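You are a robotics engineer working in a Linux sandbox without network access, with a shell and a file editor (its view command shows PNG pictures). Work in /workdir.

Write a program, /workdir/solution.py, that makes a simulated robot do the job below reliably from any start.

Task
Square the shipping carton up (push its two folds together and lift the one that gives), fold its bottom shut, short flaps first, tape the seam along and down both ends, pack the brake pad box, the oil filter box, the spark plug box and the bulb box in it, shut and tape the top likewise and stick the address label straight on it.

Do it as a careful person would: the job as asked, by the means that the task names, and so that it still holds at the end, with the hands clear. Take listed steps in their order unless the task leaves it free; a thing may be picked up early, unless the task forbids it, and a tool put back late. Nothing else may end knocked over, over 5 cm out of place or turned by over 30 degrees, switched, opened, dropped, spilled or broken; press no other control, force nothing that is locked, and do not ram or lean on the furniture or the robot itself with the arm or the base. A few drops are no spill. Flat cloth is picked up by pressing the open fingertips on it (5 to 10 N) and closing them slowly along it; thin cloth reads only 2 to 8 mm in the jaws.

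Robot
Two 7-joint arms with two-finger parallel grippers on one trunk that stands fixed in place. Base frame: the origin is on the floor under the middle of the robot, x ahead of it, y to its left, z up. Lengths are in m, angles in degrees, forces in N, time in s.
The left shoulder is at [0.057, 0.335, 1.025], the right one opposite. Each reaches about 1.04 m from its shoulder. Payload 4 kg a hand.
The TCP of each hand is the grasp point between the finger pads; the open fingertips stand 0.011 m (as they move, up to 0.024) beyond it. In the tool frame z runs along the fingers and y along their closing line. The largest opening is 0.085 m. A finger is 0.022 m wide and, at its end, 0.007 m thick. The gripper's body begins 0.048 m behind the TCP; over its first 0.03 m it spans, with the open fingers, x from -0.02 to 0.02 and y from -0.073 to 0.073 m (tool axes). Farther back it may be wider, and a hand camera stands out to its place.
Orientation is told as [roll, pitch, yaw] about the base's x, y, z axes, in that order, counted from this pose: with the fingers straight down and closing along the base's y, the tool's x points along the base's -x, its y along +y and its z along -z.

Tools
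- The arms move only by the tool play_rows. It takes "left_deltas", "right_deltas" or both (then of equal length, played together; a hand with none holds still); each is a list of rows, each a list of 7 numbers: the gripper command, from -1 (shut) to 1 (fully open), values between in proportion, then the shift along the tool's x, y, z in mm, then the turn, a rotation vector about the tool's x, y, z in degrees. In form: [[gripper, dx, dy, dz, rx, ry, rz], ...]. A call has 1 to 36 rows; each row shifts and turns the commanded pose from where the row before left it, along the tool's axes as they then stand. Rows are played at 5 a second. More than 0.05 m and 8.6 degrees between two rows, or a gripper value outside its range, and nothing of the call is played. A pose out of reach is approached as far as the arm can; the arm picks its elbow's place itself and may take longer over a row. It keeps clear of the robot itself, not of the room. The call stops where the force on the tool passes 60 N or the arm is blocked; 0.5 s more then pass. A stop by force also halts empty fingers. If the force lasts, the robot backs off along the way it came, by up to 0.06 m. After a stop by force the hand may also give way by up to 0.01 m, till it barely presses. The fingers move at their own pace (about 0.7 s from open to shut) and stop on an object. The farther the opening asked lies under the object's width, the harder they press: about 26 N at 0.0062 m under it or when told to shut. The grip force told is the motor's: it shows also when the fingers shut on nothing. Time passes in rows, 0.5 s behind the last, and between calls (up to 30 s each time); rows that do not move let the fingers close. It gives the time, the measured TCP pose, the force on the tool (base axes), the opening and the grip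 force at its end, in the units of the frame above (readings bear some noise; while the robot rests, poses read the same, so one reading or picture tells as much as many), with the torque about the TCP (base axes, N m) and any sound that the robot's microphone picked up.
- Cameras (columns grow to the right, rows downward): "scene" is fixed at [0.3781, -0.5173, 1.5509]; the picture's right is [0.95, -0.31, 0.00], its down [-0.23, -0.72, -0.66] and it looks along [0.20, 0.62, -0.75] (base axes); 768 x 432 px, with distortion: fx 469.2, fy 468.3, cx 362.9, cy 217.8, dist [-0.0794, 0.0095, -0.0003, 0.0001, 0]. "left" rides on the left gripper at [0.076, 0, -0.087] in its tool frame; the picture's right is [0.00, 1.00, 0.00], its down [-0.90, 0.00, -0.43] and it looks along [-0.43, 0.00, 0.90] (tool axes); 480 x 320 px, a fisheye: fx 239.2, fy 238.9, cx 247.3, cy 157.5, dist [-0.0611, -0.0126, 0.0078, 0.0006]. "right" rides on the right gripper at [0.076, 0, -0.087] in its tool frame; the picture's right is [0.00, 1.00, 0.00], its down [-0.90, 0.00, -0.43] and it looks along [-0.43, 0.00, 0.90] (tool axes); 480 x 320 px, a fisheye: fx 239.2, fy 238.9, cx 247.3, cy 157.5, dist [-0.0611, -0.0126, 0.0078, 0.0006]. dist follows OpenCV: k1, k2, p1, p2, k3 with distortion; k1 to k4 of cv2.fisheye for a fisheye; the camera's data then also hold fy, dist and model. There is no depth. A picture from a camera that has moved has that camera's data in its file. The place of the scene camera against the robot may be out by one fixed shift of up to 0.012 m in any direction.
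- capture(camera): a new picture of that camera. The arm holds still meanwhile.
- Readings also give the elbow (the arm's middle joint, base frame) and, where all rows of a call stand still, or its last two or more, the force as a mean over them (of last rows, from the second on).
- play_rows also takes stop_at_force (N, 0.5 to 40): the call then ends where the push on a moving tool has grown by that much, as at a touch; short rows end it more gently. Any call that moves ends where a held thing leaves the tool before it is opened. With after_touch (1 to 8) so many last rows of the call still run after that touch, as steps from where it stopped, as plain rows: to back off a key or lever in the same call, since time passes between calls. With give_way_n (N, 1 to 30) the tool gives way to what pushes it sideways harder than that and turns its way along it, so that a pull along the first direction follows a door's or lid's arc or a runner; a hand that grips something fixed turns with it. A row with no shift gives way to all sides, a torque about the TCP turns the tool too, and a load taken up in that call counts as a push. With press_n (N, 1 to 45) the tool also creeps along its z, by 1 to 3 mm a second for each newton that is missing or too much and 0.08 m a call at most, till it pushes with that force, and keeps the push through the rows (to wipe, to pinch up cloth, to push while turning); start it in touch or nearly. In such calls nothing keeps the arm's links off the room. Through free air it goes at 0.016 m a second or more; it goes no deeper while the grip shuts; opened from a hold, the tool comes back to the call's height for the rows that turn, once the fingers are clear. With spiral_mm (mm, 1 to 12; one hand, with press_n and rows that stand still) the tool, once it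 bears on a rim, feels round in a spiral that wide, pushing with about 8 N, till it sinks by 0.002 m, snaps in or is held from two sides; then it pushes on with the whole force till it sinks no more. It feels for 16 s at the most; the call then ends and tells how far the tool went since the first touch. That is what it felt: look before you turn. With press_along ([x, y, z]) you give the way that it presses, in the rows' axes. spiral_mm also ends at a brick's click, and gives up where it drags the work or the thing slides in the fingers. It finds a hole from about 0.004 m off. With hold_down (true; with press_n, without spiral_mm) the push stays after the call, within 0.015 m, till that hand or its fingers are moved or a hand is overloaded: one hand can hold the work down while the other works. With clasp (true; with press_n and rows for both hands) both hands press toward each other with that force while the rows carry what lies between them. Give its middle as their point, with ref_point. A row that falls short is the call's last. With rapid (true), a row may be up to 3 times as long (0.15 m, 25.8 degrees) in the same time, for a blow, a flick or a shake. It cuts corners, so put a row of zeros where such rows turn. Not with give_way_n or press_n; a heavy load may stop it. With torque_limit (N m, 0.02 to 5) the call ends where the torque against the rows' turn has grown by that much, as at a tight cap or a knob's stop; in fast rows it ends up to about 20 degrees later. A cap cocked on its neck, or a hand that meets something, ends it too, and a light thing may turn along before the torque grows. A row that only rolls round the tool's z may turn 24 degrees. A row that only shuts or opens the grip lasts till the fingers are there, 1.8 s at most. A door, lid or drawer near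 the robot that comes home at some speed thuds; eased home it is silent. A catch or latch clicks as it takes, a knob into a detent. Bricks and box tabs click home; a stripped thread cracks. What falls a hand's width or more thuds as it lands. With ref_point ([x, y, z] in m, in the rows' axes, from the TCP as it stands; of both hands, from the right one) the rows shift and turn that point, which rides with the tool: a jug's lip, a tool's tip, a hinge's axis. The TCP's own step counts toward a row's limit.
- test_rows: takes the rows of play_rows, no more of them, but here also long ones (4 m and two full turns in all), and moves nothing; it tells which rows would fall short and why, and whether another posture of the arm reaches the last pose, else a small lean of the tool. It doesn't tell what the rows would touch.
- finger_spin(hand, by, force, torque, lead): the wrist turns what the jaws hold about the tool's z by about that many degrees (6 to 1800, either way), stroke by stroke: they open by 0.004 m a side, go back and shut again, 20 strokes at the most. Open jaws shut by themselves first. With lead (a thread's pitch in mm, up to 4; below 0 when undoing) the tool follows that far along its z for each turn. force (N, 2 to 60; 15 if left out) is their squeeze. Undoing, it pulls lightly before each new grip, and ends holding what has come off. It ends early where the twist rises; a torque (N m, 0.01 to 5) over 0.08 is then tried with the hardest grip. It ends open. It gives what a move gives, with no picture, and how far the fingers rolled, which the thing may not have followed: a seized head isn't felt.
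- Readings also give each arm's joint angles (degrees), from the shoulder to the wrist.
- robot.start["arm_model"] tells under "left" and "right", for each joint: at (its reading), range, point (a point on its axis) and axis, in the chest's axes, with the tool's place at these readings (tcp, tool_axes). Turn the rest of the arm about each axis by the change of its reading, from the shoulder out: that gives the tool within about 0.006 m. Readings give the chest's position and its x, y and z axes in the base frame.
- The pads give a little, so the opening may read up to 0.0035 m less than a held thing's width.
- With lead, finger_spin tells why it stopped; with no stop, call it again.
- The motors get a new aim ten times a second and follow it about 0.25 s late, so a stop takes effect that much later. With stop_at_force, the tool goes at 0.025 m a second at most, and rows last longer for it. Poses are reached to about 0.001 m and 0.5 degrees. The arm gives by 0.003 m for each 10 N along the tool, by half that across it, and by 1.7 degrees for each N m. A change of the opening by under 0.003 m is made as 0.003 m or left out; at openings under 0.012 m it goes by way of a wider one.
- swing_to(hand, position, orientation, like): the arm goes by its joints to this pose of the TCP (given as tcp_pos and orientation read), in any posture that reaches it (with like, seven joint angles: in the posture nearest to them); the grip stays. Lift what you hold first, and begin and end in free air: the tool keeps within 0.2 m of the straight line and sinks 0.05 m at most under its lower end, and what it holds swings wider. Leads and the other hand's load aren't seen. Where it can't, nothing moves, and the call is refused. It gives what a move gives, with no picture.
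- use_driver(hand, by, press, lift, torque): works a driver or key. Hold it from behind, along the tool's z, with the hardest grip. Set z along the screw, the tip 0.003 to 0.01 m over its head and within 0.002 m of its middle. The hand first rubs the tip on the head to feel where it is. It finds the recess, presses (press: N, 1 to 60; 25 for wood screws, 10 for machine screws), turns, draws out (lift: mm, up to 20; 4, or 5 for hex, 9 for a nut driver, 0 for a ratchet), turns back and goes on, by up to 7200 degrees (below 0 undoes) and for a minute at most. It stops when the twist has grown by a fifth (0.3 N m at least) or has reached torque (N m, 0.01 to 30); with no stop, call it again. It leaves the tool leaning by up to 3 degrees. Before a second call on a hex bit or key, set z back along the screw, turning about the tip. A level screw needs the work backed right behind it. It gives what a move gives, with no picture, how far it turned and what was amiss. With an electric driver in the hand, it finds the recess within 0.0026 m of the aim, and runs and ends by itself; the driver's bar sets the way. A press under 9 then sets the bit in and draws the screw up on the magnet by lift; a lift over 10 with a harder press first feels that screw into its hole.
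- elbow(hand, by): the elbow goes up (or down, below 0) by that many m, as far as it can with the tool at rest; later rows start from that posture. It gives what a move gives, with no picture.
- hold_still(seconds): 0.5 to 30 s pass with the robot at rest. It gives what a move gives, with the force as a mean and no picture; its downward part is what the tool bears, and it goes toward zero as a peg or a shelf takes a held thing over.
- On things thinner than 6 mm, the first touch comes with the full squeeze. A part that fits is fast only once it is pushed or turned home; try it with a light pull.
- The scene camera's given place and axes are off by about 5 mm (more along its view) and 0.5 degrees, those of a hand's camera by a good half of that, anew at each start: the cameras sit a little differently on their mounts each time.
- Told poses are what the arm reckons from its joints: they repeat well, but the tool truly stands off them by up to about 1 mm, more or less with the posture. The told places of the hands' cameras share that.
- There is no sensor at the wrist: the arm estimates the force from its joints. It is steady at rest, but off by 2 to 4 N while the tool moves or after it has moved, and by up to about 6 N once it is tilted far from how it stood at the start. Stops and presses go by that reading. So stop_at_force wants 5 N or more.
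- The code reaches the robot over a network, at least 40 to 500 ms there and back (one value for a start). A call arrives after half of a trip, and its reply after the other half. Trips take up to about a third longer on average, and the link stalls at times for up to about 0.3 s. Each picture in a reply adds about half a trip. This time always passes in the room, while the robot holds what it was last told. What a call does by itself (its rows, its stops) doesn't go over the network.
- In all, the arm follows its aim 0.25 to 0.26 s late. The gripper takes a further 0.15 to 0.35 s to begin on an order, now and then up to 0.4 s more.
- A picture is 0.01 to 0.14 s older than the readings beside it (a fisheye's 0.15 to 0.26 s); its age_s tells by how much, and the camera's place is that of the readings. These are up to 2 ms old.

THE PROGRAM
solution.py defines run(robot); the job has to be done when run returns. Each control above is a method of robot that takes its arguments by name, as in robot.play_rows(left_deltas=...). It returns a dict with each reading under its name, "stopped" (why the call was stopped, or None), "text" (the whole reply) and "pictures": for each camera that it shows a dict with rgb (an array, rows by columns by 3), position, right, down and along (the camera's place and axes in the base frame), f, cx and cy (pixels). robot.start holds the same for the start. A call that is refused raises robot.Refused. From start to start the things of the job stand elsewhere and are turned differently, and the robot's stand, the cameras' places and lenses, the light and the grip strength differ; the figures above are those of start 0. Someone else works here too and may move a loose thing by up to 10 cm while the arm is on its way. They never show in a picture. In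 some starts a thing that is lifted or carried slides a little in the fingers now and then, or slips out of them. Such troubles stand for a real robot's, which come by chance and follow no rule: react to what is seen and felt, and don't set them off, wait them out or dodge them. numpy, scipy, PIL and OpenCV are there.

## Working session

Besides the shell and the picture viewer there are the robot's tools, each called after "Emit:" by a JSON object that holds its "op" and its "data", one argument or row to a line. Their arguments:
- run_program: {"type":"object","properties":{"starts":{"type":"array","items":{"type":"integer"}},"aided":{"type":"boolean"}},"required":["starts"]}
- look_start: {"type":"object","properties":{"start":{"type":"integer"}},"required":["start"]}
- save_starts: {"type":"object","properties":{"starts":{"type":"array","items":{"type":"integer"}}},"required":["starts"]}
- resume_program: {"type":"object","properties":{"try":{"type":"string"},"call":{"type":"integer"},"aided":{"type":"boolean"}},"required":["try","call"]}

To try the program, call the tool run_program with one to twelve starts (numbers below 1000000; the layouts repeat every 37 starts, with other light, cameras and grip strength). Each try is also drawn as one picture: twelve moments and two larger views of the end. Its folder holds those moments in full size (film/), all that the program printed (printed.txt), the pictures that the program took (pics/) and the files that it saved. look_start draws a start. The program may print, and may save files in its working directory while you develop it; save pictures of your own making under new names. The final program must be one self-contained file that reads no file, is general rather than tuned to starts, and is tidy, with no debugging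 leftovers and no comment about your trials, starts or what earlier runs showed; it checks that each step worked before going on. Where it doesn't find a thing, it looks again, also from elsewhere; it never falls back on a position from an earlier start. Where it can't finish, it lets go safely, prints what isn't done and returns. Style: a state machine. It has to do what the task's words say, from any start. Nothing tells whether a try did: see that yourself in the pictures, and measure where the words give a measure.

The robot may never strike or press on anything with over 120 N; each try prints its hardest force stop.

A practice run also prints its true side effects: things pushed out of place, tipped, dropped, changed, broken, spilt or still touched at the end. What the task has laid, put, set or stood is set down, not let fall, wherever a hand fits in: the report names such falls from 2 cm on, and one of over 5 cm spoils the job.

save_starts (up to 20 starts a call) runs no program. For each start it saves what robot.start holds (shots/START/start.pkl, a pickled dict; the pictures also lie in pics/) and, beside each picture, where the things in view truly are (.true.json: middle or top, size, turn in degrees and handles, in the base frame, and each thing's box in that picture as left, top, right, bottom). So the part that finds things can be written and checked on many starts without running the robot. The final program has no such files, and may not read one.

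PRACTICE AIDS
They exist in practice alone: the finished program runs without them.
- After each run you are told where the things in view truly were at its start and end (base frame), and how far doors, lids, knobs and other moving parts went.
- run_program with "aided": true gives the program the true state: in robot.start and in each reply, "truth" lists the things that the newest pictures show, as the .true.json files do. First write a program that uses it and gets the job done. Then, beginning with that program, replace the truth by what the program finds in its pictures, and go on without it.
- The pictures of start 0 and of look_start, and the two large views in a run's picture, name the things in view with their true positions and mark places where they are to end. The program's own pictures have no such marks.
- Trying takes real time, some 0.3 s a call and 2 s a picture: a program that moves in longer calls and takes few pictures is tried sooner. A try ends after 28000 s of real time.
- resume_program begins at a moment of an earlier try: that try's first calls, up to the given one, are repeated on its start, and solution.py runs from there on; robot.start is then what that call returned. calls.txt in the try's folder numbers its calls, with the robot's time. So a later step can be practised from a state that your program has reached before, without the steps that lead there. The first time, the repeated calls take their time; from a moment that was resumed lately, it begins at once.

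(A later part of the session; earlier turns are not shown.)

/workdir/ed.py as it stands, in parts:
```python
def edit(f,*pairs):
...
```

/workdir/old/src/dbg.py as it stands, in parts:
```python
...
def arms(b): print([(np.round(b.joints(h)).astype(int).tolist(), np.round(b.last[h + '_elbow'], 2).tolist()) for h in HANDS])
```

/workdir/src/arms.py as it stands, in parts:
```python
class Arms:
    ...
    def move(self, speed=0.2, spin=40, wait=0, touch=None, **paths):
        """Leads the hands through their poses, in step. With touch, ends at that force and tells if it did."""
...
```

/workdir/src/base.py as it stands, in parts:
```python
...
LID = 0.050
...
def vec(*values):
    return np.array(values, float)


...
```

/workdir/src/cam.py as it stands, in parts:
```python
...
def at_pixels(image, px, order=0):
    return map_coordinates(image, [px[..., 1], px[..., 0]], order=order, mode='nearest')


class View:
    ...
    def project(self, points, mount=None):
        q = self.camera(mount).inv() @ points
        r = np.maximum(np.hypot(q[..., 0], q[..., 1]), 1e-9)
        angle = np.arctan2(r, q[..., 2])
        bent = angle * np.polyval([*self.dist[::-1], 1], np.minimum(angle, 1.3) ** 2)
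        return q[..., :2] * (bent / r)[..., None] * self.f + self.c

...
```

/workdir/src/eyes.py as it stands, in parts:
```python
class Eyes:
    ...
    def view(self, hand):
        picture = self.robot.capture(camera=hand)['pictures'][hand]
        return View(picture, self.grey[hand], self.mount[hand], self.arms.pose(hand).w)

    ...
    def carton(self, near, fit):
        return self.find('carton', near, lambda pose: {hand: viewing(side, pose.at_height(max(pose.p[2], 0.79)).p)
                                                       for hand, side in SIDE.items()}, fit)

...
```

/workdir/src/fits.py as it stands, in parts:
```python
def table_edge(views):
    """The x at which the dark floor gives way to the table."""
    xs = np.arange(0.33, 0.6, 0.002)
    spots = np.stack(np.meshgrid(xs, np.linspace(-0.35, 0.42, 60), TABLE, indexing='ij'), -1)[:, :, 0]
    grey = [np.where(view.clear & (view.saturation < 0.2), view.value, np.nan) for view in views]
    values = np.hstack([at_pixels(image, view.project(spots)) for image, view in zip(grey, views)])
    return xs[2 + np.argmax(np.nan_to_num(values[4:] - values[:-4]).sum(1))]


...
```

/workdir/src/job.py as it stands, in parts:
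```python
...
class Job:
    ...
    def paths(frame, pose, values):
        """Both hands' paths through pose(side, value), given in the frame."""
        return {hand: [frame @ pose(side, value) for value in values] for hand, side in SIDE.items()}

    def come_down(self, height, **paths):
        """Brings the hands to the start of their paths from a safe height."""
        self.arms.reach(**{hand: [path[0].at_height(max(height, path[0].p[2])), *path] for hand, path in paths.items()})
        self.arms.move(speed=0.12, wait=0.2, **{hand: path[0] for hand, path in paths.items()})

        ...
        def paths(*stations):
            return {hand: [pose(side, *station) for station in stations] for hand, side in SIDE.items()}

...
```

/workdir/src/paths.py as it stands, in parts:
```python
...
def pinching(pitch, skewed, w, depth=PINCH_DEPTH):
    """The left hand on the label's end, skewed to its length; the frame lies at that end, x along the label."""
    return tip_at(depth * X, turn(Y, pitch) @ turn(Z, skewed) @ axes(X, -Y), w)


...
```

```bash
cd /workdir && cat src/job.py; ls -la src old runs | head -120
```

```text
# ---------------------------------------------------------------- the job

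class Job:
    """The states of the job. Each returns the next state, or raises Trouble and is then begun anew."""

    def __init__(self, robot):
        self.arms = Arms(robot)
        self.eyes = Eyes(robot, self.arms)
        self.edge = self.wall = self.lane = self.berth = None
        self.carton = self.gun = self.gun_home = self.grip = self.label = self.way = None
        self.boxes, self.shear, self.skewed, self.upright = {}, 0, 0, False

    # ------------------------------------------------------------ helpers

    @staticmethod
    def paths(frame, pose, values):
        """Both hands' paths through pose(side, value), given in the frame."""
        return {hand: [frame @ pose(side, value) for value in values] for hand, side in SIDE.items()}

    def come_down(self, height, **paths):
        """Brings the hands to the start of their paths from a safe height."""
        self.arms.reach(**{hand: [path[0].at_height(max(height, path[0].p[2])), *path] for hand, path in paths.items()})
        self.arms.move(speed=0.12, wait=0.2, **{hand: path[0] for hand, path in paths.items()})

    def go_up(self, height, *hands):
        self.arms.move(**{hand: self.arms.aim[hand].at_height(max(height, self.arms.aim[hand].p[2]))
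                          for hand in hands or SIDE})

    def blocks(self, but=None):
        """The things on the left of the table, as (pose, size)."""
        return [(self.label + -0.003 * Z, (*LABEL, 0.01)), (self.label.at_height(TABLE + FEEDER[2] / 2), FEEDER),
                (Pose([0, self.wall + 0.5, 0]), (4, 1, 4)), *(box for name, box in self.boxes.items() if name != but)]

    def find_boxes(self):
        self.boxes = {name: self.eyes.box(name, pose, self.label) for name, (pose, _) in self.boxes.items()}

    def choose_lane(self):
        """The carton is worked on midway between the tape gun and the things on the left."""
        self.lane = (rightmost(self.blocks()) + (self.gun @ gun_shape())[..., 1].max() + 0.017) / 2

    def carton_block(self):
        return self.carton, 2 * vec(HALF_WIDTH, HALF_LENGTH, OPEN_END)

    def box_way(self, name, ways, *blocks):
        """The best way of one kind to handle a box among the other things."""
        blocks = [*blocks, self.carton_block(), *self.blocks(but=name)]
        return self.arms.best_way('left', ways(name, *self.boxes[name], blocks))

    def close_in(self, name, hand):
        """Brings the left hand down to a box, after a last look at it."""
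        pose, size = self.boxes[name]
        self.arms.move(left=[hand.back(0.08), hand.back(0.05)], speed=0.12, wait=0.2)
        self.eyes.expect(name, box_patch(self.eyes.view('left'), name, pose), pose @ cuboid(size), 0.003)
        if self.arms.move(left=hand, touch=10):
            raise Trouble(f'something is in the way of the {name}')

    def step_aside(self, hand):
        self.arms.reach(**{hand: viewing(SIDE[hand], self.carton.at_height(0.79).p) + SIDE[hand] * 0.12 * Y})

    def look(self):
        """Finds the standing carton; returns the angles of its upper flaps."""
        self.carton, flaps = self.eyes.carton(self.carton, fit_standing)
        return flaps

    def roll(self, start, end, camera, tilts, lift):
        """Clasps the end walls and rolls the carton about its length."""
        begin = self.carton.at_height(0)
        goal = level(self.edge + 0.11, self.lane, 0)

        def pose(side, share, gap, rise):
            roll, (x, y, _) = start + share * (end - start), begin.p + share * (goal.p - begin.p)
            hand = clasping(side, roll + camera, np.interp(share, [0, 1], tilts), gap) + turn(Y, roll) @ (0.008 * Z)
            return level(x, y, middle_height(roll) + rise, (1 - share) * begin.yaw) @ hand

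        def paths(*stations):
            return {hand: [pose(side, *station) for station in stations] for hand, side in SIDE.items()}

        carried = [(share, -0.006, lift) for share in np.linspace(0, 1, abs(end - start) // 6)]
        self.come_down(1.04, **paths((0, 0.02, 0), *carried))
        self.arms.move(**paths((0, -0.006, 0)), speed=0.03)
        self.arms.move(**paths(*carried), speed=0.1)
        self.arms.move(**paths((1, -0.006, 0), (1, 0.02, 0)), speed=0.04)
        self.carton = goal.at_height(middle_height(end))
        self.go_up(1.04)

    def place(self, depth, y, yaw):
        """Sees to it that the carton stands so far from the table's edge, lifting it by its end walls."""
        def paths(*stations):
            return {hand: [steering(carton, side, gap) for carton, gap in stations] for hand, side in SIDE.items()}

        for _ in range(4):
            flaps = self.look()
            start, goal = self.carton, level(self.edge + depth, y, self.carton.p[2], yaw)
            if steps(start, goal, 0.012, 3) == 1:
                return flaps
            carried = [(carton + 0.006 * Z, -0.007) for carton in [start, *between(start, goal, 8)]]
            self.come_down(1.02, **paths((start, 0.022), *carried))
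            self.arms.move(**paths((start, -0.007)), speed=0.03)
            self.arms.move(**paths(*carried, (goal, -0.007)), speed=0.07)
            self.arms.move(**paths((goal, 0.022)), speed=0.04)
            self.carton = goal
            self.go_up(1.04)
        raise Trouble('the carton does not go where it is put')

    def hold_lid(self, pose):
        self.arms.move(speed=0.07, left=[self.arms.aim['left'] + 0.036 * Z,
                                         *(self.carton @ pose(z) for z in (0.022, -0.014))])

    def taping_way(self, grip):
        return [self.carton @ gun_at(*station) @ grip for station in TAPE_WAY]

    def make_ready(self, way):
        """If the right arm is in no posture to lead the gun along the way, it takes one high over the table."""
        if self.arms.strain('right', way) > 8:
            self.go_up(1.17, 'right')
            self.come_down(1.17, right=way)

    def lead_gun(self, stations, speed):
        self.arms.move(right=[self.carton @ gun_at(*station) @ self.grip for station in stations], speed=speed)

    def roller(self):
        """Where the held gun's roller is, in the carton's frame."""
        return (self.carton.inv() @ self.arms.pose('right') @ self.grip.inv()).p

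    def lay_tape(self, stations, normal):
        """Runs the roller over one face. At each station it makes up for how the gun has moved in the fingers."""
        def hand(station, deeper):
            return self.carton @ (gun_on(*station, normal) + -deeper * normal) @ self.grip

        self.arms.move(right=hand(stations[0], 0), speed=0.035)
        for here, there in zip(stations, stations[1:]):
            seen, lifted = by_roller(self.grip, self.eyes.gun_grip()), []
            if np.linalg.norm(seen.p - self.grip.p) > 0.009:
                lifted.append(hand(here, -0.012))
                self.grip = seen
                lifted.append(hand(here, -0.012))
            play = np.clip(ROLLER - normal @ (self.roller() - gun_at(*here).p), -0.003, 0.016)
            self.arms.move(right=[*lifted, hand(here, play), hand(there, play)], speed=0.04)

    def carry_gun(self, rest, hand, way, further):
        """Takes the gun with the hand so placed and carries it along the way, in a posture fit to go further."""
        self.arms.reach(right=[*descent(hand.jaws(0.06)), *way, *further])
        self.arms.move(right=hand.back(0.08).jaws(0.06), speed=0.12, wait=0.2)
        if rest == ON_BACK:
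            self.eyes.expect('tape gun', gun_patch(self.eyes.view('right'), self.gun), self.gun @ gun_shape())
        self.arms.move(right=hand.jaws(0.06), speed=0.06)
        self.arms.grasp('right', 'tape gun', 0, 0.033, play=0.016)  # the handle, taken flat or across its corners
        self.grip = resting(self.gun, rest).inv() @ hand
        self.arms.move(right=way[0], speed=0.05)
        self.arms.move(right=way, speed=0.1)

    def lay_gun_down(self, hand):
        self.arms.move(right=hand, touch=15)
        self.arms.release('right', hand.w or 0.06)
        self.arms.move(right=descent(self.arms.aim['right'])[::-1], speed=0.1)

    # ------------------------------------------------------------ states

    def survey(self):
        self.edge, self.carton, self.gun, self.label, self.boxes = self.eyes.survey()
        self.gun_home = self.gun
        self.wall = max(pose.p[1] for pose, _ in self.boxes.values()) + 0.115
        self.arms.kin['left'].elbow_limit = max(0.4, self.wall - 0.065)
        self.choose_lane()
        return self.lay_out

    def check_boxes(self):
        """Looks whether a box has been moved into the way."""
        self.step_aside('right')
        self.find_boxes()
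        self.choose_lane()
        return self.lay_out

    def lay_out(self):
        """Slides the flat carton to where both folds have room for a hand."""
        flat, (self.shear,) = self.eyes.carton(self.carton, fit_lying)
        self.carton = flat
        if self.shear > 83:
            self.carton = flat.at_height(middle_height(90))
            return self.stand
        if self.shear > 15:
            return self.square
        blocks = self.blocks() + [(self.gun @ part, size) for part, size in GUN_PARTS]
        hands = [on_fold(side, 2, 0.02) for side in SIDE.values()]
        points = np.concatenate([borders(flat_shape()).reshape(-1, 3), *(hand @ hand_points(hand.w) for hand in hands)])
        ideal = vec(self.edge + 0.125, self.lane + 0.015, TABLE)

        def merit(place):
            room = min(clearance(place @ points, blocks), 0.015)
            return room + 3 * min(room - 0.004, 0) - np.linalg.norm(place.p - ideal) / 12 - abs(place.yaw) / 2000

        goal = max((level(*ideal + vec(x, y, 0), yaw) for x in (-0.04, -0.02, 0, 0.02)
                    for y in np.linspace(-0.04, 0.04, 17) for yaw in (-10, 0, 10)), key=merit)
        if merit(flat) > merit(goal) - 0.005 or steps(flat, goal, 0.004, 2) == 1:
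            return self.square
        self.come_down(0.9, **self.paths(flat, on_flat, [0.04]))
        self.eyes.expect('carton', self.eyes.view('left').patch('brown', flat.p, 0.2), flat @ flat_shape())
        self.arms.move(**self.paths(flat, on_flat, [0]), speed=0.05)
        self.arms.move(speed=0.06, spin=15, **{hand: [place @ on_flat(side, 0) for place in between(flat, goal, 3)]
                                               for hand, side in SIDE.items()})
        self.carton = goal
        self.go_up(0.85)
        return self.lay_out

    def square(self):
        """Pushes the folds together, lifts the right one and breaks the creases, so that the carton stays square."""
        arms, start = self.arms, self.shear if self.shear > 15 else 2
        flat = self.carton @ Pose(-np.mean(fold_places(start), 0) * Y)
        self.come_down(0.9, **{hand: [flat @ on_fold(side, start, 0.02) + 0.055 * Z, flat @ on_fold(side, 94)]
                               for hand, side in SIDE.items()})
        self.eyes.expect('carton', self.eyes.view('left').patch('brown', flat.p, 0.2), self.carton @ lying_shape(start))
        if arms.move(**self.paths(flat, lambda side, gap: on_fold(side, start, gap) + 0.004 * Z, [0.02]), touch=15):
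            raise Trouble('something lies beside the folds')
        arms.move(**self.paths(flat, lambda side, gap: on_fold(side, start, gap), [0.02, 0]), speed=0.06)
        arms.move(**self.paths(flat, on_fold, np.linspace(start + 3, 94, 29)))
        arms.move(right=[flat @ on_roof(96, 0.011, w) for w in np.linspace(0.03, 0.06, 7)], speed=0.04)
        arms.move(left=[arms.aim['left'] + vec(0, 0.02, 0.02), arms.aim['left'] + vec(0, 0.10, 0.24)])
        arms.move(right=[flat @ on_roof(shear, np.interp(shear, [100, 130], [0.011, 0.004]))
                         for shear in np.linspace(96, 131, 12)])
        arms.pause(10)
        arms.move(right=[flat @ on_roof(shear, 0.004) for shear in np.linspace(131, 90, 12)])
        arms.move(right=[flat @ on_roof(85, -0.008), flat @ on_roof(80, -0.05)], speed=0.04)
        self.carton = flat @ Pose(-0.015 * Y)
        return self.check_boxes

    def stand(self):
        """Stands the carton bottom up."""
        self.carton, roll = self.eyes.carton(self.carton, partial(fit_rolled, False))
        if roll == 180:
            return self.fold
        self.roll(90, 180, -70, (22, 3), 0.008)
        return self.stand

    def fold(self):
        """Folds the short flaps in, keeps them down with one hand and folds the long flaps over them."""
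        near, _, far, _ = self.look()
        if min(near, far) > 35:
            return self.take_gun
        arms, carton = self.arms, self.carton
        above = carton.p[2] + OPEN_END + 0.05
        if max(near, far) < 25:
            self.come_down(above, **{hand: [carton @ on_short_flap(side, 0, -0.025), carton @ on_short_flap(side, 100)]
                                     for hand, side in SIDE.items()})
            arms.move(**self.paths(carton, on_short_flap, np.linspace(0, 100, 13)))
            arms.move(left=[carton @ on_both_short_flaps(w) for w in np.linspace(0.002, OPEN, 14)])
        for hand, dip in (('right', 0.017), ('left', 0.011)):
            self.go_up(above, hand)
            path = [carton @ on_long_flap(SIDE[hand], angle) for angle in np.linspace(0, 90, 12)]
            self.come_down(above, **{hand: [carton @ on_long_flap(SIDE[hand], 0, -0.02), *path]})
            arms.move(**{hand: [*path, carton @ on_long_flap(SIDE[hand], 90, dip)]})
        arms.pause(6)
        arms.move(**self.paths(carton, on_long_flap, np.linspace(80, 30, 6)))
        self.go_up(above)
        return self.fold

    def take_gun(self):
        """Moves and turns the carton so that both arms reach all of its seam, and picks up the tape gun."""
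        y = np.clip(-0.06, self.lane - 0.035, max(self.lane, rightmost(self.blocks()) - 0.21))
        self.place(max(0.115, 0.61 - self.edge), y, np.interp(y, [-0.14, -0.06, 0], [41, 49, 52]))
        self.gun, rest = self.eyes.gun(self.gun)
        if rest != ON_BACK:
            return self.check_gun
        way = low_way(self.gun @ GUN_GRIP, self.taping_way(GUN_GRIP)[0], GUN_GRIP)
        self.carry_gun(rest, self.gun @ GUN_GRIP, way, self.taping_way(GUN_GRIP) + way[::-1])
        self.grip = self.eyes.gun_grip()
        if steps(self.grip, GUN_GRIP, 0.012, 15) > 1:
            raise Trouble('the tape gun has shifted in the fingers')
        self.make_ready(self.taping_way(self.grip))
        return self.tape

    def tape(self):
        """Holds the long flaps shut and runs the gun up one end, along the seam and down the other end."""
        arms, carton = self.arms, self.carton
        press = [carton @ astride_seam(z, w) for z, w in
                 ((0.09, OPEN), (0.014, OPEN), (0.008, 0.065), (0.002, 0.045), (-0.014, 0.045))]
        arms.reach(left=[*press, carton @ beside_seam(0), carton @ behind_gun(0)])
        arms.move(left=press, speed=0.05)
        self.lead_gun(TAPE_APPROACH, 0.12)
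        self.lay_tape(FIRST_END, -Y)
< truncated lines 280-329 >
...    if not (best := arms.best_way('right', gun_moves(self.gun, rest, self.gun_home, blocks))):
            raise Trouble('the tape gun is out of reach')
        _, start, way, end = best
        self.carry_gun(rest, start, way, descent(end)[::-1])
        self.lay_gun_down(end)
        return self.check_gun

    def check_tape(self):
        if min(self.look()) < 70:
            return self.fold
        self.place(0.12, self.lane, 0)
        taped = self.eyes.taped(self.carton)
        self.go_up(self.carton.p[2] + 0.22)
        if not taped:
            return self.take_gun
        return self.take_label if self.upright else self.turn_over

    def turn_over(self):
        """Rolls the carton onto its taped bottom."""
        self.carton, roll = self.eyes.carton(self.carton, partial(fit_rolled, True))
        if roll == 0:
            self.upright = True
            return self.take_box
        self.roll(roll, 0, 15, (np.interp(roll, [0, 180], [24, -25]), 24), 0.025)
        return self.turn_over

    def take_box(self):
        """Picks up the next box, with the carton well within the left arm's reach."""
        arms, name = self.arms, next(iter(self.boxes))
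        self.look()
        if self.berth is None or self.carton.p[0] > max(0.6, self.edge + 0.092):
            self.berth = self.berth or rightmost(self.boxes.values()) - HALF_LENGTH - 0.055
            self.place(0.08, self.berth, 0)
        self.step_aside('right')
        self.find_boxes()
        if not (best := self.box_way(name, box_grips)):
            return self.free_box
        (_, _, grip), held = best
        width = self.boxes[name][1][1]
        over, place = (self.carton @ hand for hand in packing(name, width, held))
        aloft = Pose([min(grip.p[0], over.p[0] + 0.04), grip.back(0.08).p[1], over.p[2]], grip.R, grip.w)
        self.way = [*between(aloft.jaws(None), over, 2), place]
        arms.reach(left=[aloft, grip.back(0.08), grip, aloft, *self.way])
        self.close_in(name, grip)
        arms.grasp('left', name, held.w, width)
        arms.move(left=[arms.aim['left'].back(0.08), aloft.jaws(None)], speed=0.12)
        return self.pack_box

    def free_box(self):
        """Draws the next box into the open, so that the fingers have room beside it."""
        name, brink = next(iter(self.boxes)), (Pose([self.edge - 0.5, 0, TABLE]), (1, 4, 0.024))
        if not (best := self.box_way(name, box_drags, brink)):
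            raise Trouble(f'the {name} is out of reach')
        path, start, end = best
        self.arms.reach(left=path)
        self.close_in(name, start + 0.004 * Z)
        self.arms.move(left=[start, start, end, end, end.back(0.02)], speed=0.03)
        self.go_up(0.98, 'left')
        return self.take_box

    def pack_box(self):
        """Sets the box down in the carton."""
        arms, name = self.arms, self.arms.holding.get('left')
        if not name:
            return self.check_packed
        halfway, over, place = self.way
        arms.move(left=[halfway, over], speed=0.15)
        arms.move(left=[place + 0.055 * Z, place], touch=8)
        if arms.aim['left'].p[2] > place.p[2] + 0.045:
            raise Trouble(f'the {name} does not go in')
        arms.release('left', place.w + 0.011)
        arms.move(left=arms.aim['left'] + 0.055 * Z, speed=0.05)
        arms.move(left=over, speed=0.15)
        return self.check_packed

    def check_packed(self):
        for name in self.eyes.contents(self.carton):
            self.boxes.pop(name, None)
        return self.take_box if self.boxes else self.fold

    def take_label(self):
        """Pinches the end that stands out from the feeder and peels the label off."""
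        arms = self.arms
        self.look()
        self.label = self.eyes.label(self.label)
        end = self.label @ Pose([-LABEL[0] / 2, 0, 0.005])
        self.skewed = np.clip(self.label.yaw, -8, 15) - self.label.yaw  # keeps the wrist off wall and carton
        grip, lifted = end @ pinching(20, self.skewed, 0.03), end @ pinching(12, self.skewed, 0) + 0.17 * Z
        over, laid = (self.carton @ laying_label(angle, self.skewed) for angle in (70, 4))
        self.come_down(0.95, left=[end @ pinching(20, self.skewed, 0.03, -0.02), grip, lifted, over, laid, laid + 0.06 * Y])
        arms.move(left=grip, speed=0.05)
        arms.grasp('left', 'label', 0, 0)
        arms.move(left=lifted, speed=0.08)
        return self.stick_label

    def stick_label(self):
        """Lays the label along the far half of the lid, free end first, and pins it there to let go of it."""
        arms, carton, skewed = self.arms, self.carton, self.skewed
        if 'left' not in arms.holding:
            return self.take_label
        arms.reach(right=[carton @ dabbing(-0.15, 0.12), carton @ dabbing(0.07, 0)])
        for _ in range(3):
            arms.move(left=carton @ laying_label(45, skewed) + 0.06 * Z, speed=0.15, wait=1)
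            aside = free_end(self.eyes.view('right'), carton)
            if aside is None:
                arms.release('left', 0.012)
                raise Trouble('the label is not in the fingers')
            if abs(aside) < 0.002:
                break
            skewed -= np.degrees(aside / 0.145)
        arms.move(left=[carton @ laying_label(angle, skewed) for angle in (45, 35, 25, 15, 4)], speed=0.05)
        arms.move(right=[carton @ dabbing(-0.03, 0.02), carton @ dabbing(-0.03, -0.01)], speed=0.1)
        arms.move(left=carton @ laying_label(6, skewed))
        arms.release('left', 0.012)
        return self.press_label

    def press_label(self):
        """Draws the left hand from under the label's end and dabs the label down all along."""
        arms = self.arms
        if arms.aim['left'].p[2] < self.carton.p[2] + LID + 0.1:
            arms.move(left=arms.aim['left'] + 0.05 * Y, speed=0.03)
            arms.move(left=arms.aim['left'] + vec(0, 0.03, 0.15))
        arms.move(right=[self.carton @ dabbing(y, z) for y in (-0.03, 0, 0.03, 0.05, 0.072, -0.05, -0.072)
                         for z in (0.02, -0.008, -0.008, 0.02)], speed=0.08)
        self.go_up(1.0)
        return self.check_label

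    def check_label(self):
        self.step_aside('right')
        place = self.carton @ level(HALF_WIDTH / 2, 0, LID, 90)
        if abs(wrap(self.eyes.label(place).yaw - place.yaw, 180)) > 5:
            print('Not done: the label sticks askew.')
        return None

    # ------------------------------------------------------------ when something went wrong

    def recover(self, state):
        """Takes the hands out of the work and names the state to begin again with."""
        if state in (self.tape, self.leave_seam) and 'right' in self.arms.holding:
            return self.leave_seam
        for hand in SIDE:
            with suppress(Trouble):
                away = self.arms.aim[hand].back(0 if hand in self.arms.holding else 0.03)
                height = 0 if self.arms.holding.get(hand) == 'tape gun' else 1.05
                self.arms.move(speed=0.1, **{hand: [away, away.at_height(max(height, away.p[2]))]})
        if state in (self.take_gun, self.tape, self.leave_seam):
            return self.put_gun_back
        if state == self.free_box:  # a box that is hemmed in has to wait for the others
            name = next(iter(self.boxes))
            self.boxes[name] = self.boxes.pop(name)
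            return self.take_box
        return self.check_boxes if state == self.square else state

    def give_up(self, state):
        """Puts down what the hands hold, where they took it."""
        for hand in list(self.arms.holding):
            with suppress(Trouble):
                source = self.arms.taken_at[hand]
                self.come_down(1.05, **{hand: [source + 0.05 * Z, source]})
                self.arms.move(touch=10, **{hand: source})
                self.arms.release(hand, min(OPEN, self.arms.pose(hand).w + 0.015))
                self.go_up(1.05, hand)
        print(f'Not done: the job from the step "{state.__name__.replace("_", " ")}" on.')

    def work(self, state):
        visits = Counter()
        while state:
            step = state.__name__, self.upright, len(self.boxes)
            visits[step] += 1
            if visits[step] > MAX_VISITS:
                return self.give_up(state)
            try:
                state = state()
            except Trouble as trouble:
                print(f'{state.__name__}: {trouble}')
                state = self.recover(state)


def run(robot):
    job = Job(robot)
    job.work(job.survey)
old:
total 52
drwxr-xr-x 13 agent agent 4096 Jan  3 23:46 .
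drwxr-xr-x 10 agent agent 4096 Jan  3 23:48 ..
drwxr-xr-x  2 agent agent 4096 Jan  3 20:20 src
drwxr-xr-x  2 agent agent 4096 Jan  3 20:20 src_057
drwxr-xr-x  2 agent agent 4096 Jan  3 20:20 src_060
drwxr-xr-x  2 agent agent 4096 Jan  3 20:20 src_062
drwxr-xr-x  2 agent agent 4096 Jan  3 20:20 src_064
drwxr-xr-x  2 agent agent 4096 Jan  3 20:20 src_067
drwxr-xr-x  2 agent agent 4096 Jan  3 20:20 src_068
drwxr-xr-x  2 agent agent 4096 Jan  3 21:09 src_069
drwxr-xr-x  2 agent agent 4096 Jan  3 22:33 src_072
drwxr-xr-x  2 agent agent 4096 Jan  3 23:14 src_073
drwxr-xr-x  2 agent agent 4096 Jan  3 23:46 src_074

runs:
total 780
drwxr-xr-x 195 agent agent 4096 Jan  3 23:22 .
drwxr-xr-x  10 agent agent 4096 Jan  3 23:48 ..
drwxr-xr-x   2 agent agent 4096 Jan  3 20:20 003_start0
drwxr-xr-x   2 agent agent 4096 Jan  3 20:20 004_start0
drwxr-xr-x   2 agent agent 4096 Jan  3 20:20 005_start0
drwxr-xr-x   2 agent agent 4096 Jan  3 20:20 006_start5
drwxr-xr-x   2 agent agent 4096 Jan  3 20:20 007_start5
drwxr-xr-x   2 agent agent 4096 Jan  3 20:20 008_start5
drwxr-xr-x   2 agent agent 4096 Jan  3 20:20 009_start5
drwxr-xr-x   2 agent agent 4096 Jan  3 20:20 010_start5
drwxr-xr-x   2 agent agent 4096 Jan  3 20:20 011_start5
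drwxr-xr-x   2 agent agent 4096 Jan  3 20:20 012_start5
drwxr-xr-x   2 agent agent 4096 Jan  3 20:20 013_start5
drwxr-xr-x   2 agent agent 4096 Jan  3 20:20 014_start1
drwxr-xr-x   2 agent agent 4096 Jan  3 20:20 015_start0
drwxr-xr-x   2 agent agent 4096 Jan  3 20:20 015_start1
drwxr-xr-x   2 agent agent 4096 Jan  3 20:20 015_start2
drwxr-xr-x   2 agent agent 4096 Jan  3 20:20 015_start3
drwxr-xr-x   2 agent agent 4096 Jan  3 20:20 015_start4
drwxr-xr-x   2 agent agent 4096 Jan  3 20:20 015_start5
drwxr-xr-x   2 agent agent 4096 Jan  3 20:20 015_start6
drwxr-xr-x   2 agent agent 4096 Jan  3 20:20 015_start7
drwxr-xr-x   2 agent agent 4096 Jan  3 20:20 016_start5
drwxr-xr-x   2 agent agent 4096 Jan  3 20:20 017_start5
drwxr-xr-x   2 agent agent 4096 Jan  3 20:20 018_start5
drwxr-xr-x   2 agent agent 4096 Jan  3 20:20 019_start5
drwxr-xr-x   2 agent agent 4096 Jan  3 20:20 020_start5
drwxr-xr-x   2 agent agent 4096 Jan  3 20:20 021_start5
drwxr-xr-x   2 agent agent 4096 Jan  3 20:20 022_start5
drwxr-xr-x   2 agent agent 4096 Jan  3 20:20 023_start5
drwxr-xr-x   2 agent agent 4096 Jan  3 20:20 024_start5
drwxr-xr-x   2 agent agent 4096 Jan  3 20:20 025_start5
drwxr-xr-x   2 agent agent 4096 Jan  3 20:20 026_start5
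drwxr-xr-x   2 agent agent 4096 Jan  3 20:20 027_start5
drwxr-xr-x   2 agent agent 4096 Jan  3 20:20 028_start5
drwxr-xr-x   2 agent agent 4096 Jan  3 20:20 029_start5
drwxr-xr-x   2 agent agent 4096 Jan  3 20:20 030_start5
drwxr-xr-x   2 agent agent 4096 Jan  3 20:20 031_start5
drwxr-xr-x   2 agent agent 4096 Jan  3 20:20 032_start5
drwxr-xr-x   2 agent agent 4096 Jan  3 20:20 033_start5
drwxr-xr-x   2 agent agent 4096 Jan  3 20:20 034_start5
drwxr-xr-x   2 agent agent 4096 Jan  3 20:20 035_start5
drwxr-xr-x   2 agent agent 4096 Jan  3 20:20 036_start5
drwxr-xr-x   2 agent agent 4096 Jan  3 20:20 037_start5
drwxr-xr-x   2 agent agent 4096 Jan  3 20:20 038_start5
drwxr-xr-x   2 agent agent 4096 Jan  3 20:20 039_start5
drwxr-xr-x   2 agent agent 4096 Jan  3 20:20 040_start5
drwxr-xr-x   2 agent agent 4096 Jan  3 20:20 041_start5
drwxr-xr-x   2 agent agent 4096 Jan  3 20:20 042_start5
drwxr-xr-x   2 agent agent 4096 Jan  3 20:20 043_start5
drwxr-xr-x   2 agent agent 4096 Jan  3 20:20 044_start5
drwxr-xr-x   2 agent agent 4096 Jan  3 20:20 045_start17
drwxr-xr-x   2 agent agent 4096 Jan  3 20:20 045_start19
drwxr-xr-x   2 agent agent 4096 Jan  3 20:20 045_start32
drwxr-xr-x   2 agent agent 4096 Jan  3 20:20 045_start5
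drwxr-xr-x   2 agent agent 4096 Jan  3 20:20 046_start5
drwxr-xr-x   2 agent agent 4096 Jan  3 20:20 047_start5
drwxr-xr-x   2 agent agent 4096 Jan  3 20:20 048_start5
drwxr-xr-x   2 agent agent 4096 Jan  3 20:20 049_start5
drwxr-xr-x   2 agent agent 4096 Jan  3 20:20 050_start10
drwxr-xr-x   2 agent agent 4096 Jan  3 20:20 050_start32
drwxr-xr-x   2 agent agent 4096 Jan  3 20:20 050_start8
drwxr-xr-x   2 agent agent 4096 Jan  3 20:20 050_start9
drwxr-xr-x   2 agent agent 4096 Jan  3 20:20 051_start9
drwxr-xr-x   2 agent agent 4096 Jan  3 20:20 052_start11
drwxr-xr-x   2 agent agent 4096 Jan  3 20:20 052_start12
drwxr-xr-x   2 agent agent 4096 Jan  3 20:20 052_start17
drwxr-xr-x   2 agent agent 4096 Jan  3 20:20 052_start9
drwxr-xr-x   2 agent agent 4096 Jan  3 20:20 053_start11
drwxr-xr-x   2 agent agent 4096 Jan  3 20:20 053_start12
drwxr-xr-x   2 agent agent 4096 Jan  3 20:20 053_start17
drwxr-xr-x   2 agent agent 4096 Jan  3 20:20 053_start9
drwxr-xr-x   2 agent agent 4096 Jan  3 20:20 054_start10
drwxr-xr-x   2 agent agent 4096 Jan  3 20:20 054_start17
drwxr-xr-x   2 agent agent 4096 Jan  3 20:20 055_start10
drwxr-xr-x   2 agent agent 4096 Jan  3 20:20 055_start17
drwxr-xr-x   2 agent agent 4096 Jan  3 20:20 056_start17
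drwxr-xr-x   2 agent agent 4096 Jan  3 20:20 056_start9
drwxr-xr-x   2 agent agent 4096 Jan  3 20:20 057_start10
drwxr-xr-x   2 agent agent 4096 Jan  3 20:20 057_start17
drwxr-xr-x   2 agent agent 4096 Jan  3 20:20 058_start11
drwxr-xr-x   2 agent agent 4096 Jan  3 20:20 058_start12
drwxr-xr-x   2 agent agent 4096 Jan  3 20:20 058_start13
drwxr-xr-x   2 agent agent 4096 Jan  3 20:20 058_start14
drwxr-xr-x   2 agent agent 4096 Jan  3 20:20 058_start15
drwxr-xr-x   2 agent agent 4096 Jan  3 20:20 058_start16
drwxr-xr-x   2 agent agent 4096 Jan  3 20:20 058_start32
drwxr-xr-x   2 agent agent 4096 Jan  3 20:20 058_start9
drwxr-xr-x   2 agent agent 4096 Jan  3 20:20 059_start14
drwxr-xr-x   2 agent agent 4096 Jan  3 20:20 059_start16
drwxr-xr-x   2 agent agent 4096 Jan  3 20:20 059_start22
drwxr-xr-x   2 agent agent 4096 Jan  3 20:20 059_start32
drwxr-xr-x   2 agent agent 4096 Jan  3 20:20 060_start14
drwxr-xr-x   2 agent agent 4096 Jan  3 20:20 060_start16
drwxr-xr-x   2 agent agent 4096 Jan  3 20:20 060_start22
drwxr-xr-x   2 agent agent 4096 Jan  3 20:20 060_start32
drwxr-xr-x   2 agent agent 4096 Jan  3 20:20 061_start27
drwxr-xr-x   2 agent agent 4096 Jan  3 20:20 061_start33
drwxr-xr-x   2 agent agent 4096 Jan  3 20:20 061_start6
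drwxr-xr-x   2 agent agent 4096 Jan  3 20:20 061_start7
drwxr-xr-x   2 agent agent 4096 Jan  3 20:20 062_start11
drwxr-xr-x   2 agent agent 4096 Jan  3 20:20 062_start12
```

```bash
cd /workdir && sed -n 270,335p src/job.py; cat src/dbg.py; cat rep.py fin.py ends.py
```

```text
    def tape(self):
        """Holds the long flaps shut and runs the gun up one end, along the seam and down the other end."""
        arms, carton = self.arms, self.carton
        press = [carton @ astride_seam(z, w) for z, w in
                 ((0.09, OPEN), (0.014, OPEN), (0.008, 0.065), (0.002, 0.045), (-0.014, 0.045))]
        arms.reach(left=[*press, carton @ beside_seam(0), carton @ behind_gun(0)])
        arms.move(left=press, speed=0.05)
        self.lead_gun(TAPE_APPROACH, 0.12)
        self.lay_tape(FIRST_END, -Y)
        self.lead_gun(FIRST_CORNER, 0.035)
        self.lay_tape(SEAM_START, Z)
        self.hold_lid(beside_seam)
        self.lay_tape(SEAM_REST, Z)
        self.hold_lid(behind_gun)
        self.lead_gun(LAST_CORNER, 0.035)
        self.lay_tape(LAST_END, Y)
        return self.leave_seam

    def leave_seam(self):
        """Takes both hands off the carton, from wherever the gun has got to. Pulling it away cuts the tape."""
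        arms, carton, (_, y, z) = self.arms, self.carton, self.roller()
        if y > 0.09 and z < LID - 0.02:
            self.lead_gun(TAPE_CUT[:1], 0.06)
            way_back = TAPE_CUT + TAPE_RETURN
        else:
            arms.move(right=arms.aim['right'] + carton.R @ vec(0, np.sign(y) * 0.02, max(0, LID + 0.068 - z)), speed=0.06)
            way_back = [station for station in TAPE_RETURN if station[0] < y] + TAPE_RETURN[-1:]
        if arms.aim['left'].p[2] < carton.p[2] + LID + 0.1:
            arms.move(left=[arms.aim['left'] + 0.036 * Z, carton @ beside_seam(0.06),
                            carton @ beside_seam(0.15) + 0.2 * Y])
        self.lead_gun(way_back, 0.12)
        return self.put_gun_back

    def put_gun_back(self):
        """Lays the tape gun down where it was found."""
        if 'right' in self.arms.holding:
            with suppress(Trouble):
                self.grip = self.eyes.gun_grip()
            way = low_way(self.arms.aim['right'], self.gun_home @ self.grip, self.grip)
            self.make_ready(way)
            self.arms.move(right=way, speed=0.1)
            self.lay_gun_down(self.gun_home @ self.grip)
        return self.check_gun

    def check_gun(self):
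        """Sees to it that the tape gun lies as it was found, also if it has slipped out of the fingers."""
        arms = self.arms
        if 'right' in arms.holding:
            self.lay_gun_down(arms.aim['right'].at_height(GUN_HEIGHT))
        under_hand = self.gun_home + (arms.aim['right'].p - self.gun_home @ GUN_GRIP.p)
        self.gun, rest = self.eyes.gun(under_hand.at_height(GUN_HEIGHT))
        if rest == ON_BACK and steps(self.gun, self.gun_home, 0.03, 10) == 1:
            arms.kin['right'].obstacles = []
            return self.check_tape
        with suppress(Trouble):
            self.look()
        self.step_aside('left')
        blocks = arms.kin['right'].obstacles = [self.carton_block()]
        if not (best := arms.best_way('right', gun_moves(self.gun, rest, self.gun_home, blocks))):
            raise Trouble('the tape gun is out of reach')
        _, start, way, end = best
        self.carry_gun(rest, start, way, descent(end)[::-1])
        self.lay_gun_down(end)
        return self.check_gun

# ================= development only
import json, inspect, os
np.set_printoptions(precision=3, suppress=True, linewidth=200)
def P4(p): return [round(float(v), 4) for v in (*p.p, p.yaw)]
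class Spy:
    def __init__(s, r): s.r = r; s.start = r.start; s.Refused = r.Refused; s.T = {}; s.n = RESUME['call'] if RESUME else 0; s.last = r.start; s.log = open('log.jsonl', 'w'); s.note('start', {}, r.start)
    def tag(s):
        f = inspect.currentframe(); t = []
        while f:
            if isinstance(f.f_locals.get('self'), (Job, Eyes)) and f.f_code.co_name not in ('both', 'come_down', 'go_up', 'find', 'views', 'view', '<listcomp>'): t.append('%s:%d' % (f.f_code.co_name, f.f_lineno))
            f = f.f_back
        return '/'.join(t[::-1])
    def note(s, name, kw, r):
        if 'truth' in r: s.T = {t['name'].replace('shipping carton ', ''): t for t in r['truth']}
        d = {k: v for k, v in r.items() if k not in ('pictures', 'text', 'arm_model')}
        d['tail'] = [l for l in r.get('text', '').split('\n') if not re.match(r'(left|right)(_| joints allow)|clock|chest', l)]
        d.update(n=s.n, name=name, tag=s.tag(), kw=kw)
        s.log.write(json.dumps(d, default=lambda a: np.asarray(a).tolist()) + '\n'); s.log.flush()
        if name != 'capture': s.last = r
        if r.get('stopped') or 'out of reach' in r.get('text', ''): print('  !', s.n, d['tag'], ' | '.join(d['tail'])[-150:].replace('; the commanded pose is now the measured one', ''), file=OUT)
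    def __getattr__(s, name):
        def call(**kw):
            s.n += 1
            try: r = getattr(s.r, name)(**kw)
            except s.Refused as e: s.n -= 1; s.note('refused', kw, s.last); raise
            s.note(name, kw, r); return r
        return call
    def carton(s):
        T = s.T; out = ' '.join('%s=%g' % (''.join(w[0] for w in n.replace('back', 'K').split()), t['now']) for n, t in sorted(T.items()) if abs(t.get('now', 0)) > 0.5 and n not in ('back wall', 'right wall'))
        if 'left wall' in T and 'right wall' in T:
            a, b = vec(*T['left wall']['centre']), vec(*T['right wall']['centre']); out = '%s %.1f ' % (np.round((a + b) / 2, 4).tolist(), np.degrees(np.arctan2(b[0] - a[0], a[1] - b[1]))) + out
        return out
OUT = open('out.txt', 'w', buffering=1)
_find = Eyes.find
def find(self, what, near, stations, fit, *a, **k):
    def fit2(views, near):
        r = fit(views, near); t = next((t for n, t in self.robot.T.items() if what in n and 'feeder' not in n), None)
        print('   see', self.robot.n, what, P4(r[0]), *[np.round(np.asarray(x, float), 2) for x in r[1:]], '| true', self.robot.carton() if what == 'carton' else t and (t['centre'], t['yaw'], t['tilt'], t.get('handles', '')), file=OUT)
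        return r
    return _find(self, what, near, stations, fit2, *a, **k)
Eyes.find = find
def debug(self):
    self.robot.capture(camera='scene'); print('   dbg', self.robot.n, self.robot.carton(), file=OUT)
Eyes.debug = debug
def dump(o):
    if isinstance(o, Pose): return {'Pose': [o.p.tolist(), o.R.tolist(), o.w]}
    if isinstance(o, set): return {'set': list(o)}
    return {'arr': o.tolist()} if isinstance(o, np.ndarray) else o.item()
def undump(d): return Pose(*d['Pose']) if 'Pose' in d else np.array(d['arr']) if 'arr' in d else set(d['set']) if 'set' in d else d
def note_state(job, name):
    r = job.arms.robot
    st = dict(call=r.n, state=name, job={k: v for k, v in vars(job).items() if k not in ('arms', 'eyes')}, eyes=dict(grey=job.eyes.grey, mount=job.eyes.mount),
              arms=dict(aim=job.arms.aim, holding=job.arms.holding), room=job.arms.kin['left'].elbow_limit, model=MODEL)
    open('states.jsonl', 'a').write(json.dumps(st, default=dump) + '\n')
    print('#', name, 'call', r.n, 't', r.last['clock'], file=OUT)
_astray = Patch.astray
def astray(self, faces, play):
    r = _astray(self, faces, play); print('   astray', SPY.n, round(r, 3), file=OUT); return r
Patch.astray = astray
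_fgg = fit_gun_grip
def fit_gun_grip(view, hand):
    g, m = _fgg(view, hand); t = SPY.T.get('red tape gun'); out = ''
    if t:
        I = (hand @ g.inv()).inv(); c, h = I @ t['centre'], I @ t['handles'][0]; out = 'roller err x %.0f z %.0f' % (1000 * (c[0] + 0.1395), 1000 * (c[2] + 1.49 * (c[2] - h[2])))
    print('   grip', SPY.n, (1000 * (g.p - GUN_GRIP.p)).round(1), 'droop %.1f' % -np.degrees(rotvec(g.R @ GUN_GRIP.R.T))[1], round(m, 2), out, 'F', SPY.last['right_grasp_force'], file=OUT)
    return g, m
def logged(name):
    f = getattr(Job, name)
    def state(self):
        note_state(self, name)
        if name == STOP and SPY.n > (RESUME or {}).get('call', 0): return None
        try: return f(self)
        except Trouble as e:
            import traceback; print('TROUBLE', SPY.n, e, [(f.name, f.lineno) for f in traceback.extract_tb(e.__traceback__)][1:4], file=OUT); raise
    state.__name__ = name; setattr(Job, name, state)
for _n in list(vars(Job))[list(vars(Job)).index('survey'):list(vars(Job)).index('recover')]:
    if len(inspect.signature(getattr(Job, _n)).parameters) == 1: logged(_n)
def run(robot):
    global MODEL, SPY
    MODEL = RESUME['model'] if RESUME else {k: robot.start[k] for k in ('arm_model', 'chest position', 'chest axes')}
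    spy = SPY = Spy(robot); spy.start = spy.last = {**robot.start, **MODEL}
    job = Job(spy); state = job.survey
    if RESUME:
        if any(np.linalg.norm(job.arms.pose(h).p - RESUME['arms']['aim'][h].p) > 0.006 for h in SIDE): return print('REPLAY DIVERGED')
        for o, k in ((job, 'job'), (job.eyes, 'eyes'), (job.arms, 'arms')): vars(o).update(RESUME[k])
        job.arms.kin['left'].elbow_limit = RESUME['room']; state = getattr(job, RESUME['state'])
    job.work(state); note_state(job, 'end')
# rep.py RUNPREFIX : a short report of each try
from dev import *
for f in sorted(glob.glob('runs/%s*'%sys.argv[1])):
    run=f.split('/')[-1]; S=states(run); L=log(run)
    seq=[s['state'] for s in S]; c=Counter(seq)
    print(run,'t',[d['clock'] for d in L if 'clock' in d][-1],'last',seq[-2],{k:v for k,v in c.items() if v!={'lay_out':3,'stand':2,'fold':4,'take_gun':2,'tape':2,'leave_seam':2,'put_gun_back':2,'check_tape':2,'check_gun':2,'turn_over':2,'take_box':4,'pack_box':4,'check_packed':4}.get(k,1)})
    for l in open(f+'/out.txt'):
        if l.startswith('TROUBLE') or l.startswith('  !') and 'left the tool' not in l: print('   ',l.strip()[:170])
    for d in L:
        h=str(d.get('heard') or '')
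        if 'thud' in h: print('    thud',d['n'],d['tag'][-30:])
# fin.py RUNPREFIX : boxes and label at the end, in the carton's frame
from dev import *
for f in sorted(glob.glob('runs/%s*'%sys.argv[1])):
    run=f.split('/')[-1]; last={}; C=None
    for d in log(run):
        T={t['name']:t for t in d.get('truth',[]) if 'centre' in t}
        if 'shipping carton left wall' in T and 'shipping carton right wall' in T:
            a,b=(vec(*T['shipping carton %s wall'%s]['centre']) for s in SIDE); C=level(*(a+b)/2,np.degrees(np.arctan2(b[0]-a[0],a[1]-b[1])))
        for n,t in T.items():
            if C and (n in BOXES and 'check_packed' in d['tag'] or n=='address label'): last[n]='%s %s %d°/%d'%(n[:3],(1000*(C.inv()@t['centre'])).round().astype(int),wrap(t['yaw']-C.yaw,90),t['tilt'])
    print(run[4:],*last.values())
from dev import *
ims=[]
for run in sys.argv[1:]:
    for d in log(run):
        if d['name']=='capture' and re.search(r'check_tape:\d+/tape',d['tag']):
            im=rgb(run,d['n'])[20:260,90:400].copy(); cv2.putText(im,'%s %d %s'%(run[4:],d['n'],d['kw']['camera']),(5,15),0,0.5,(0,255,255)); ims.append(im)
tile(ims,4)
```

```bash
cd /workdir && cat src/{base,kin,arms,paths,grips,cam,shapes,fits,eyes,job}.py > /tmp/final.py; awk 'length>120{print FILENAME": "FNR": "length": "$0}' src/{base,kin,arms,paths,grips,cam,shapes,fits,eyes,job}.py; python3 -m pyflakes /tmp/final.py; python3 - <<'E'
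import ast,re
s=open('/tmp/final.py').read()
t=ast.parse(s)
names=set()
for n in ast.walk(t):
    if isinstance(n,(ast.FunctionDef,ast.ClassDef)): names.add(n.name)
for n in t.body:
    if isinstance(n,ast.Assign):
        for x in ast.walk(n.targets[0]):
            if isinstance(x,ast.Name): names.add(x.id)
    if isinstance(n,(ast.Import,ast.ImportFrom)):
        for a in n.names: names.add(a.asname or a.name)
for n in sorted(names):
    if len(re.findall(r'\b%s\b'%n,s))<2: print('unused',n)
# unused args
for n in ast.walk(t):
    if isinstance(n,ast.FunctionDef):
        used={x.id for x in ast.walk(n) if isinstance(x,ast.Name) and isinstance(x.ctx,ast.Load)}
        for a in n.args.args:
            if a.arg not in used and a.arg!='self': print('arg',n.name,a.arg)
        for x in ast.walk(n):
            if isinstance(x,ast.Name) and isinstance(x.ctx,ast.Store) and x.id not in used and x.id!='_': print('var',n.name,x.id)
E
ls runs/074_start113; wc /tmp/final.py
```

```text
src/grips.py: 44: 126:     for quarter, camera, lean, distance, inset in product(range(4), (1, -1), (15, 30, 45, 60), (0.035, 0.06), (0.006, 0.014)):
src/fits.py: 87: 121:     across = at_pixels(redness, view.project(carton @ (vec(*line)[:, None] + np.outer([-0.012, 0.012, -0.05, 0.05], X))))
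src/job.py: 296: 122:             arms.move(right=arms.aim['right'] + carton.R @ vec(0, np.sign(y) * 0.02, max(0, LID + 0.068 - z)), speed=0.06)
src/job.py: 418: 124:         self.come_down(0.95, left=[end @ pinching(20, self.skewed, 0.03, -0.02), grip, lifted, over, laid, laid + 0.06 * Y])
unused __add__
unused __matmul__
calls.txt
film
film.png
log.jsonl
out.txt
pics
printed.txt
solution.py
states.jsonl
 1734 10431 84245 /tmp/final.py
python3.13: No module named pyflakes
```

```bash
cd /workdir && cat ed.py && python3 - <<'E'
from ed import *
edit('grips',("""    for quarter, camera, lean, distance, inset in product(range(4), (1, -1), (15, 30, 45, 60), (0.035, 0.06), (0.006, 0.014)):
""","""    choices = product(range(4), (1, -1), (15, 30, 45, 60), (0.035, 0.06), (0.006, 0.014))
    for quarter, camera, lean, distance, inset in choices:
"""))
edit('fits',("""    across = at_pixels(redness, view.project(carton @ (vec(*line)[:, None] + np.outer([-0.012, 0.012, -0.05, 0.05], X))))
""","""    spots = vec(*line)[:, None] + np.outer([-0.012, 0.012, -0.05, 0.05], X)
    across = at_pixels(redness, view.project(carton @ spots))
"""),("def table_edge(views):","# ---------------------------------------------------------------- finding the things\n\ndef table_edge(views):"))
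edit('job',("""            arms.move(right=arms.aim['right'] + carton.R @ vec(0, np.sign(y) * 0.02, max(0, LID + 0.068 - z)), speed=0.06)
""","""            away = carton.R @ vec(0, np.sign(y) * 0.02, max(0, LID + 0.068 - z))
            arms.move(right=arms.aim['right'] + away, speed=0.06)
"""),("""        self.come_down(0.95, left=[end @ pinching(20, self.skewed, 0.03, -0.02), grip, lifted, over, laid, laid + 0.06 * Y])
""","""        before = end @ pinching(20, self.skewed, 0.03, -0.02)
        self.come_down(0.95, left=[before, grip, lifted, over, laid, laid + 0.06 * Y])
"""))
E
cat > final.sh <<'E'
cat src/base.py src/kin.py src/arms.py src/paths.py src/grips.py src/cam.py src/shapes.py src/fits.py src/eyes.py src/job.py > solution.py
python3 -c "import solution" && awk 'length>120{print FNR": "length}' solution.py; wc solution.py; rm -rf __pycache__
E
sh final.sh; tail -5 solution.py | cat -A | tail -5; cp -r src old/src_075
```

```text
def edit(f,*pairs):
    s=open('/workdir/src/%s.py'%f).read()
    for a,b in pairs:
        if isinstance(a,tuple):
            i=s.index(a[0]); j=s.index(a[1],i); s=s[:i]+b+s[j:]
        else:
            assert s.count(a)==1,(f,a,s.count(a)); s=s.replace(a,b)
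    open('/workdir/src/%s.py'%f,'w').write(s)
 1740 10448 84418 solution.py
$
$
def run(robot):$
    job = Job(robot)$
    job.work(job.survey)$
```

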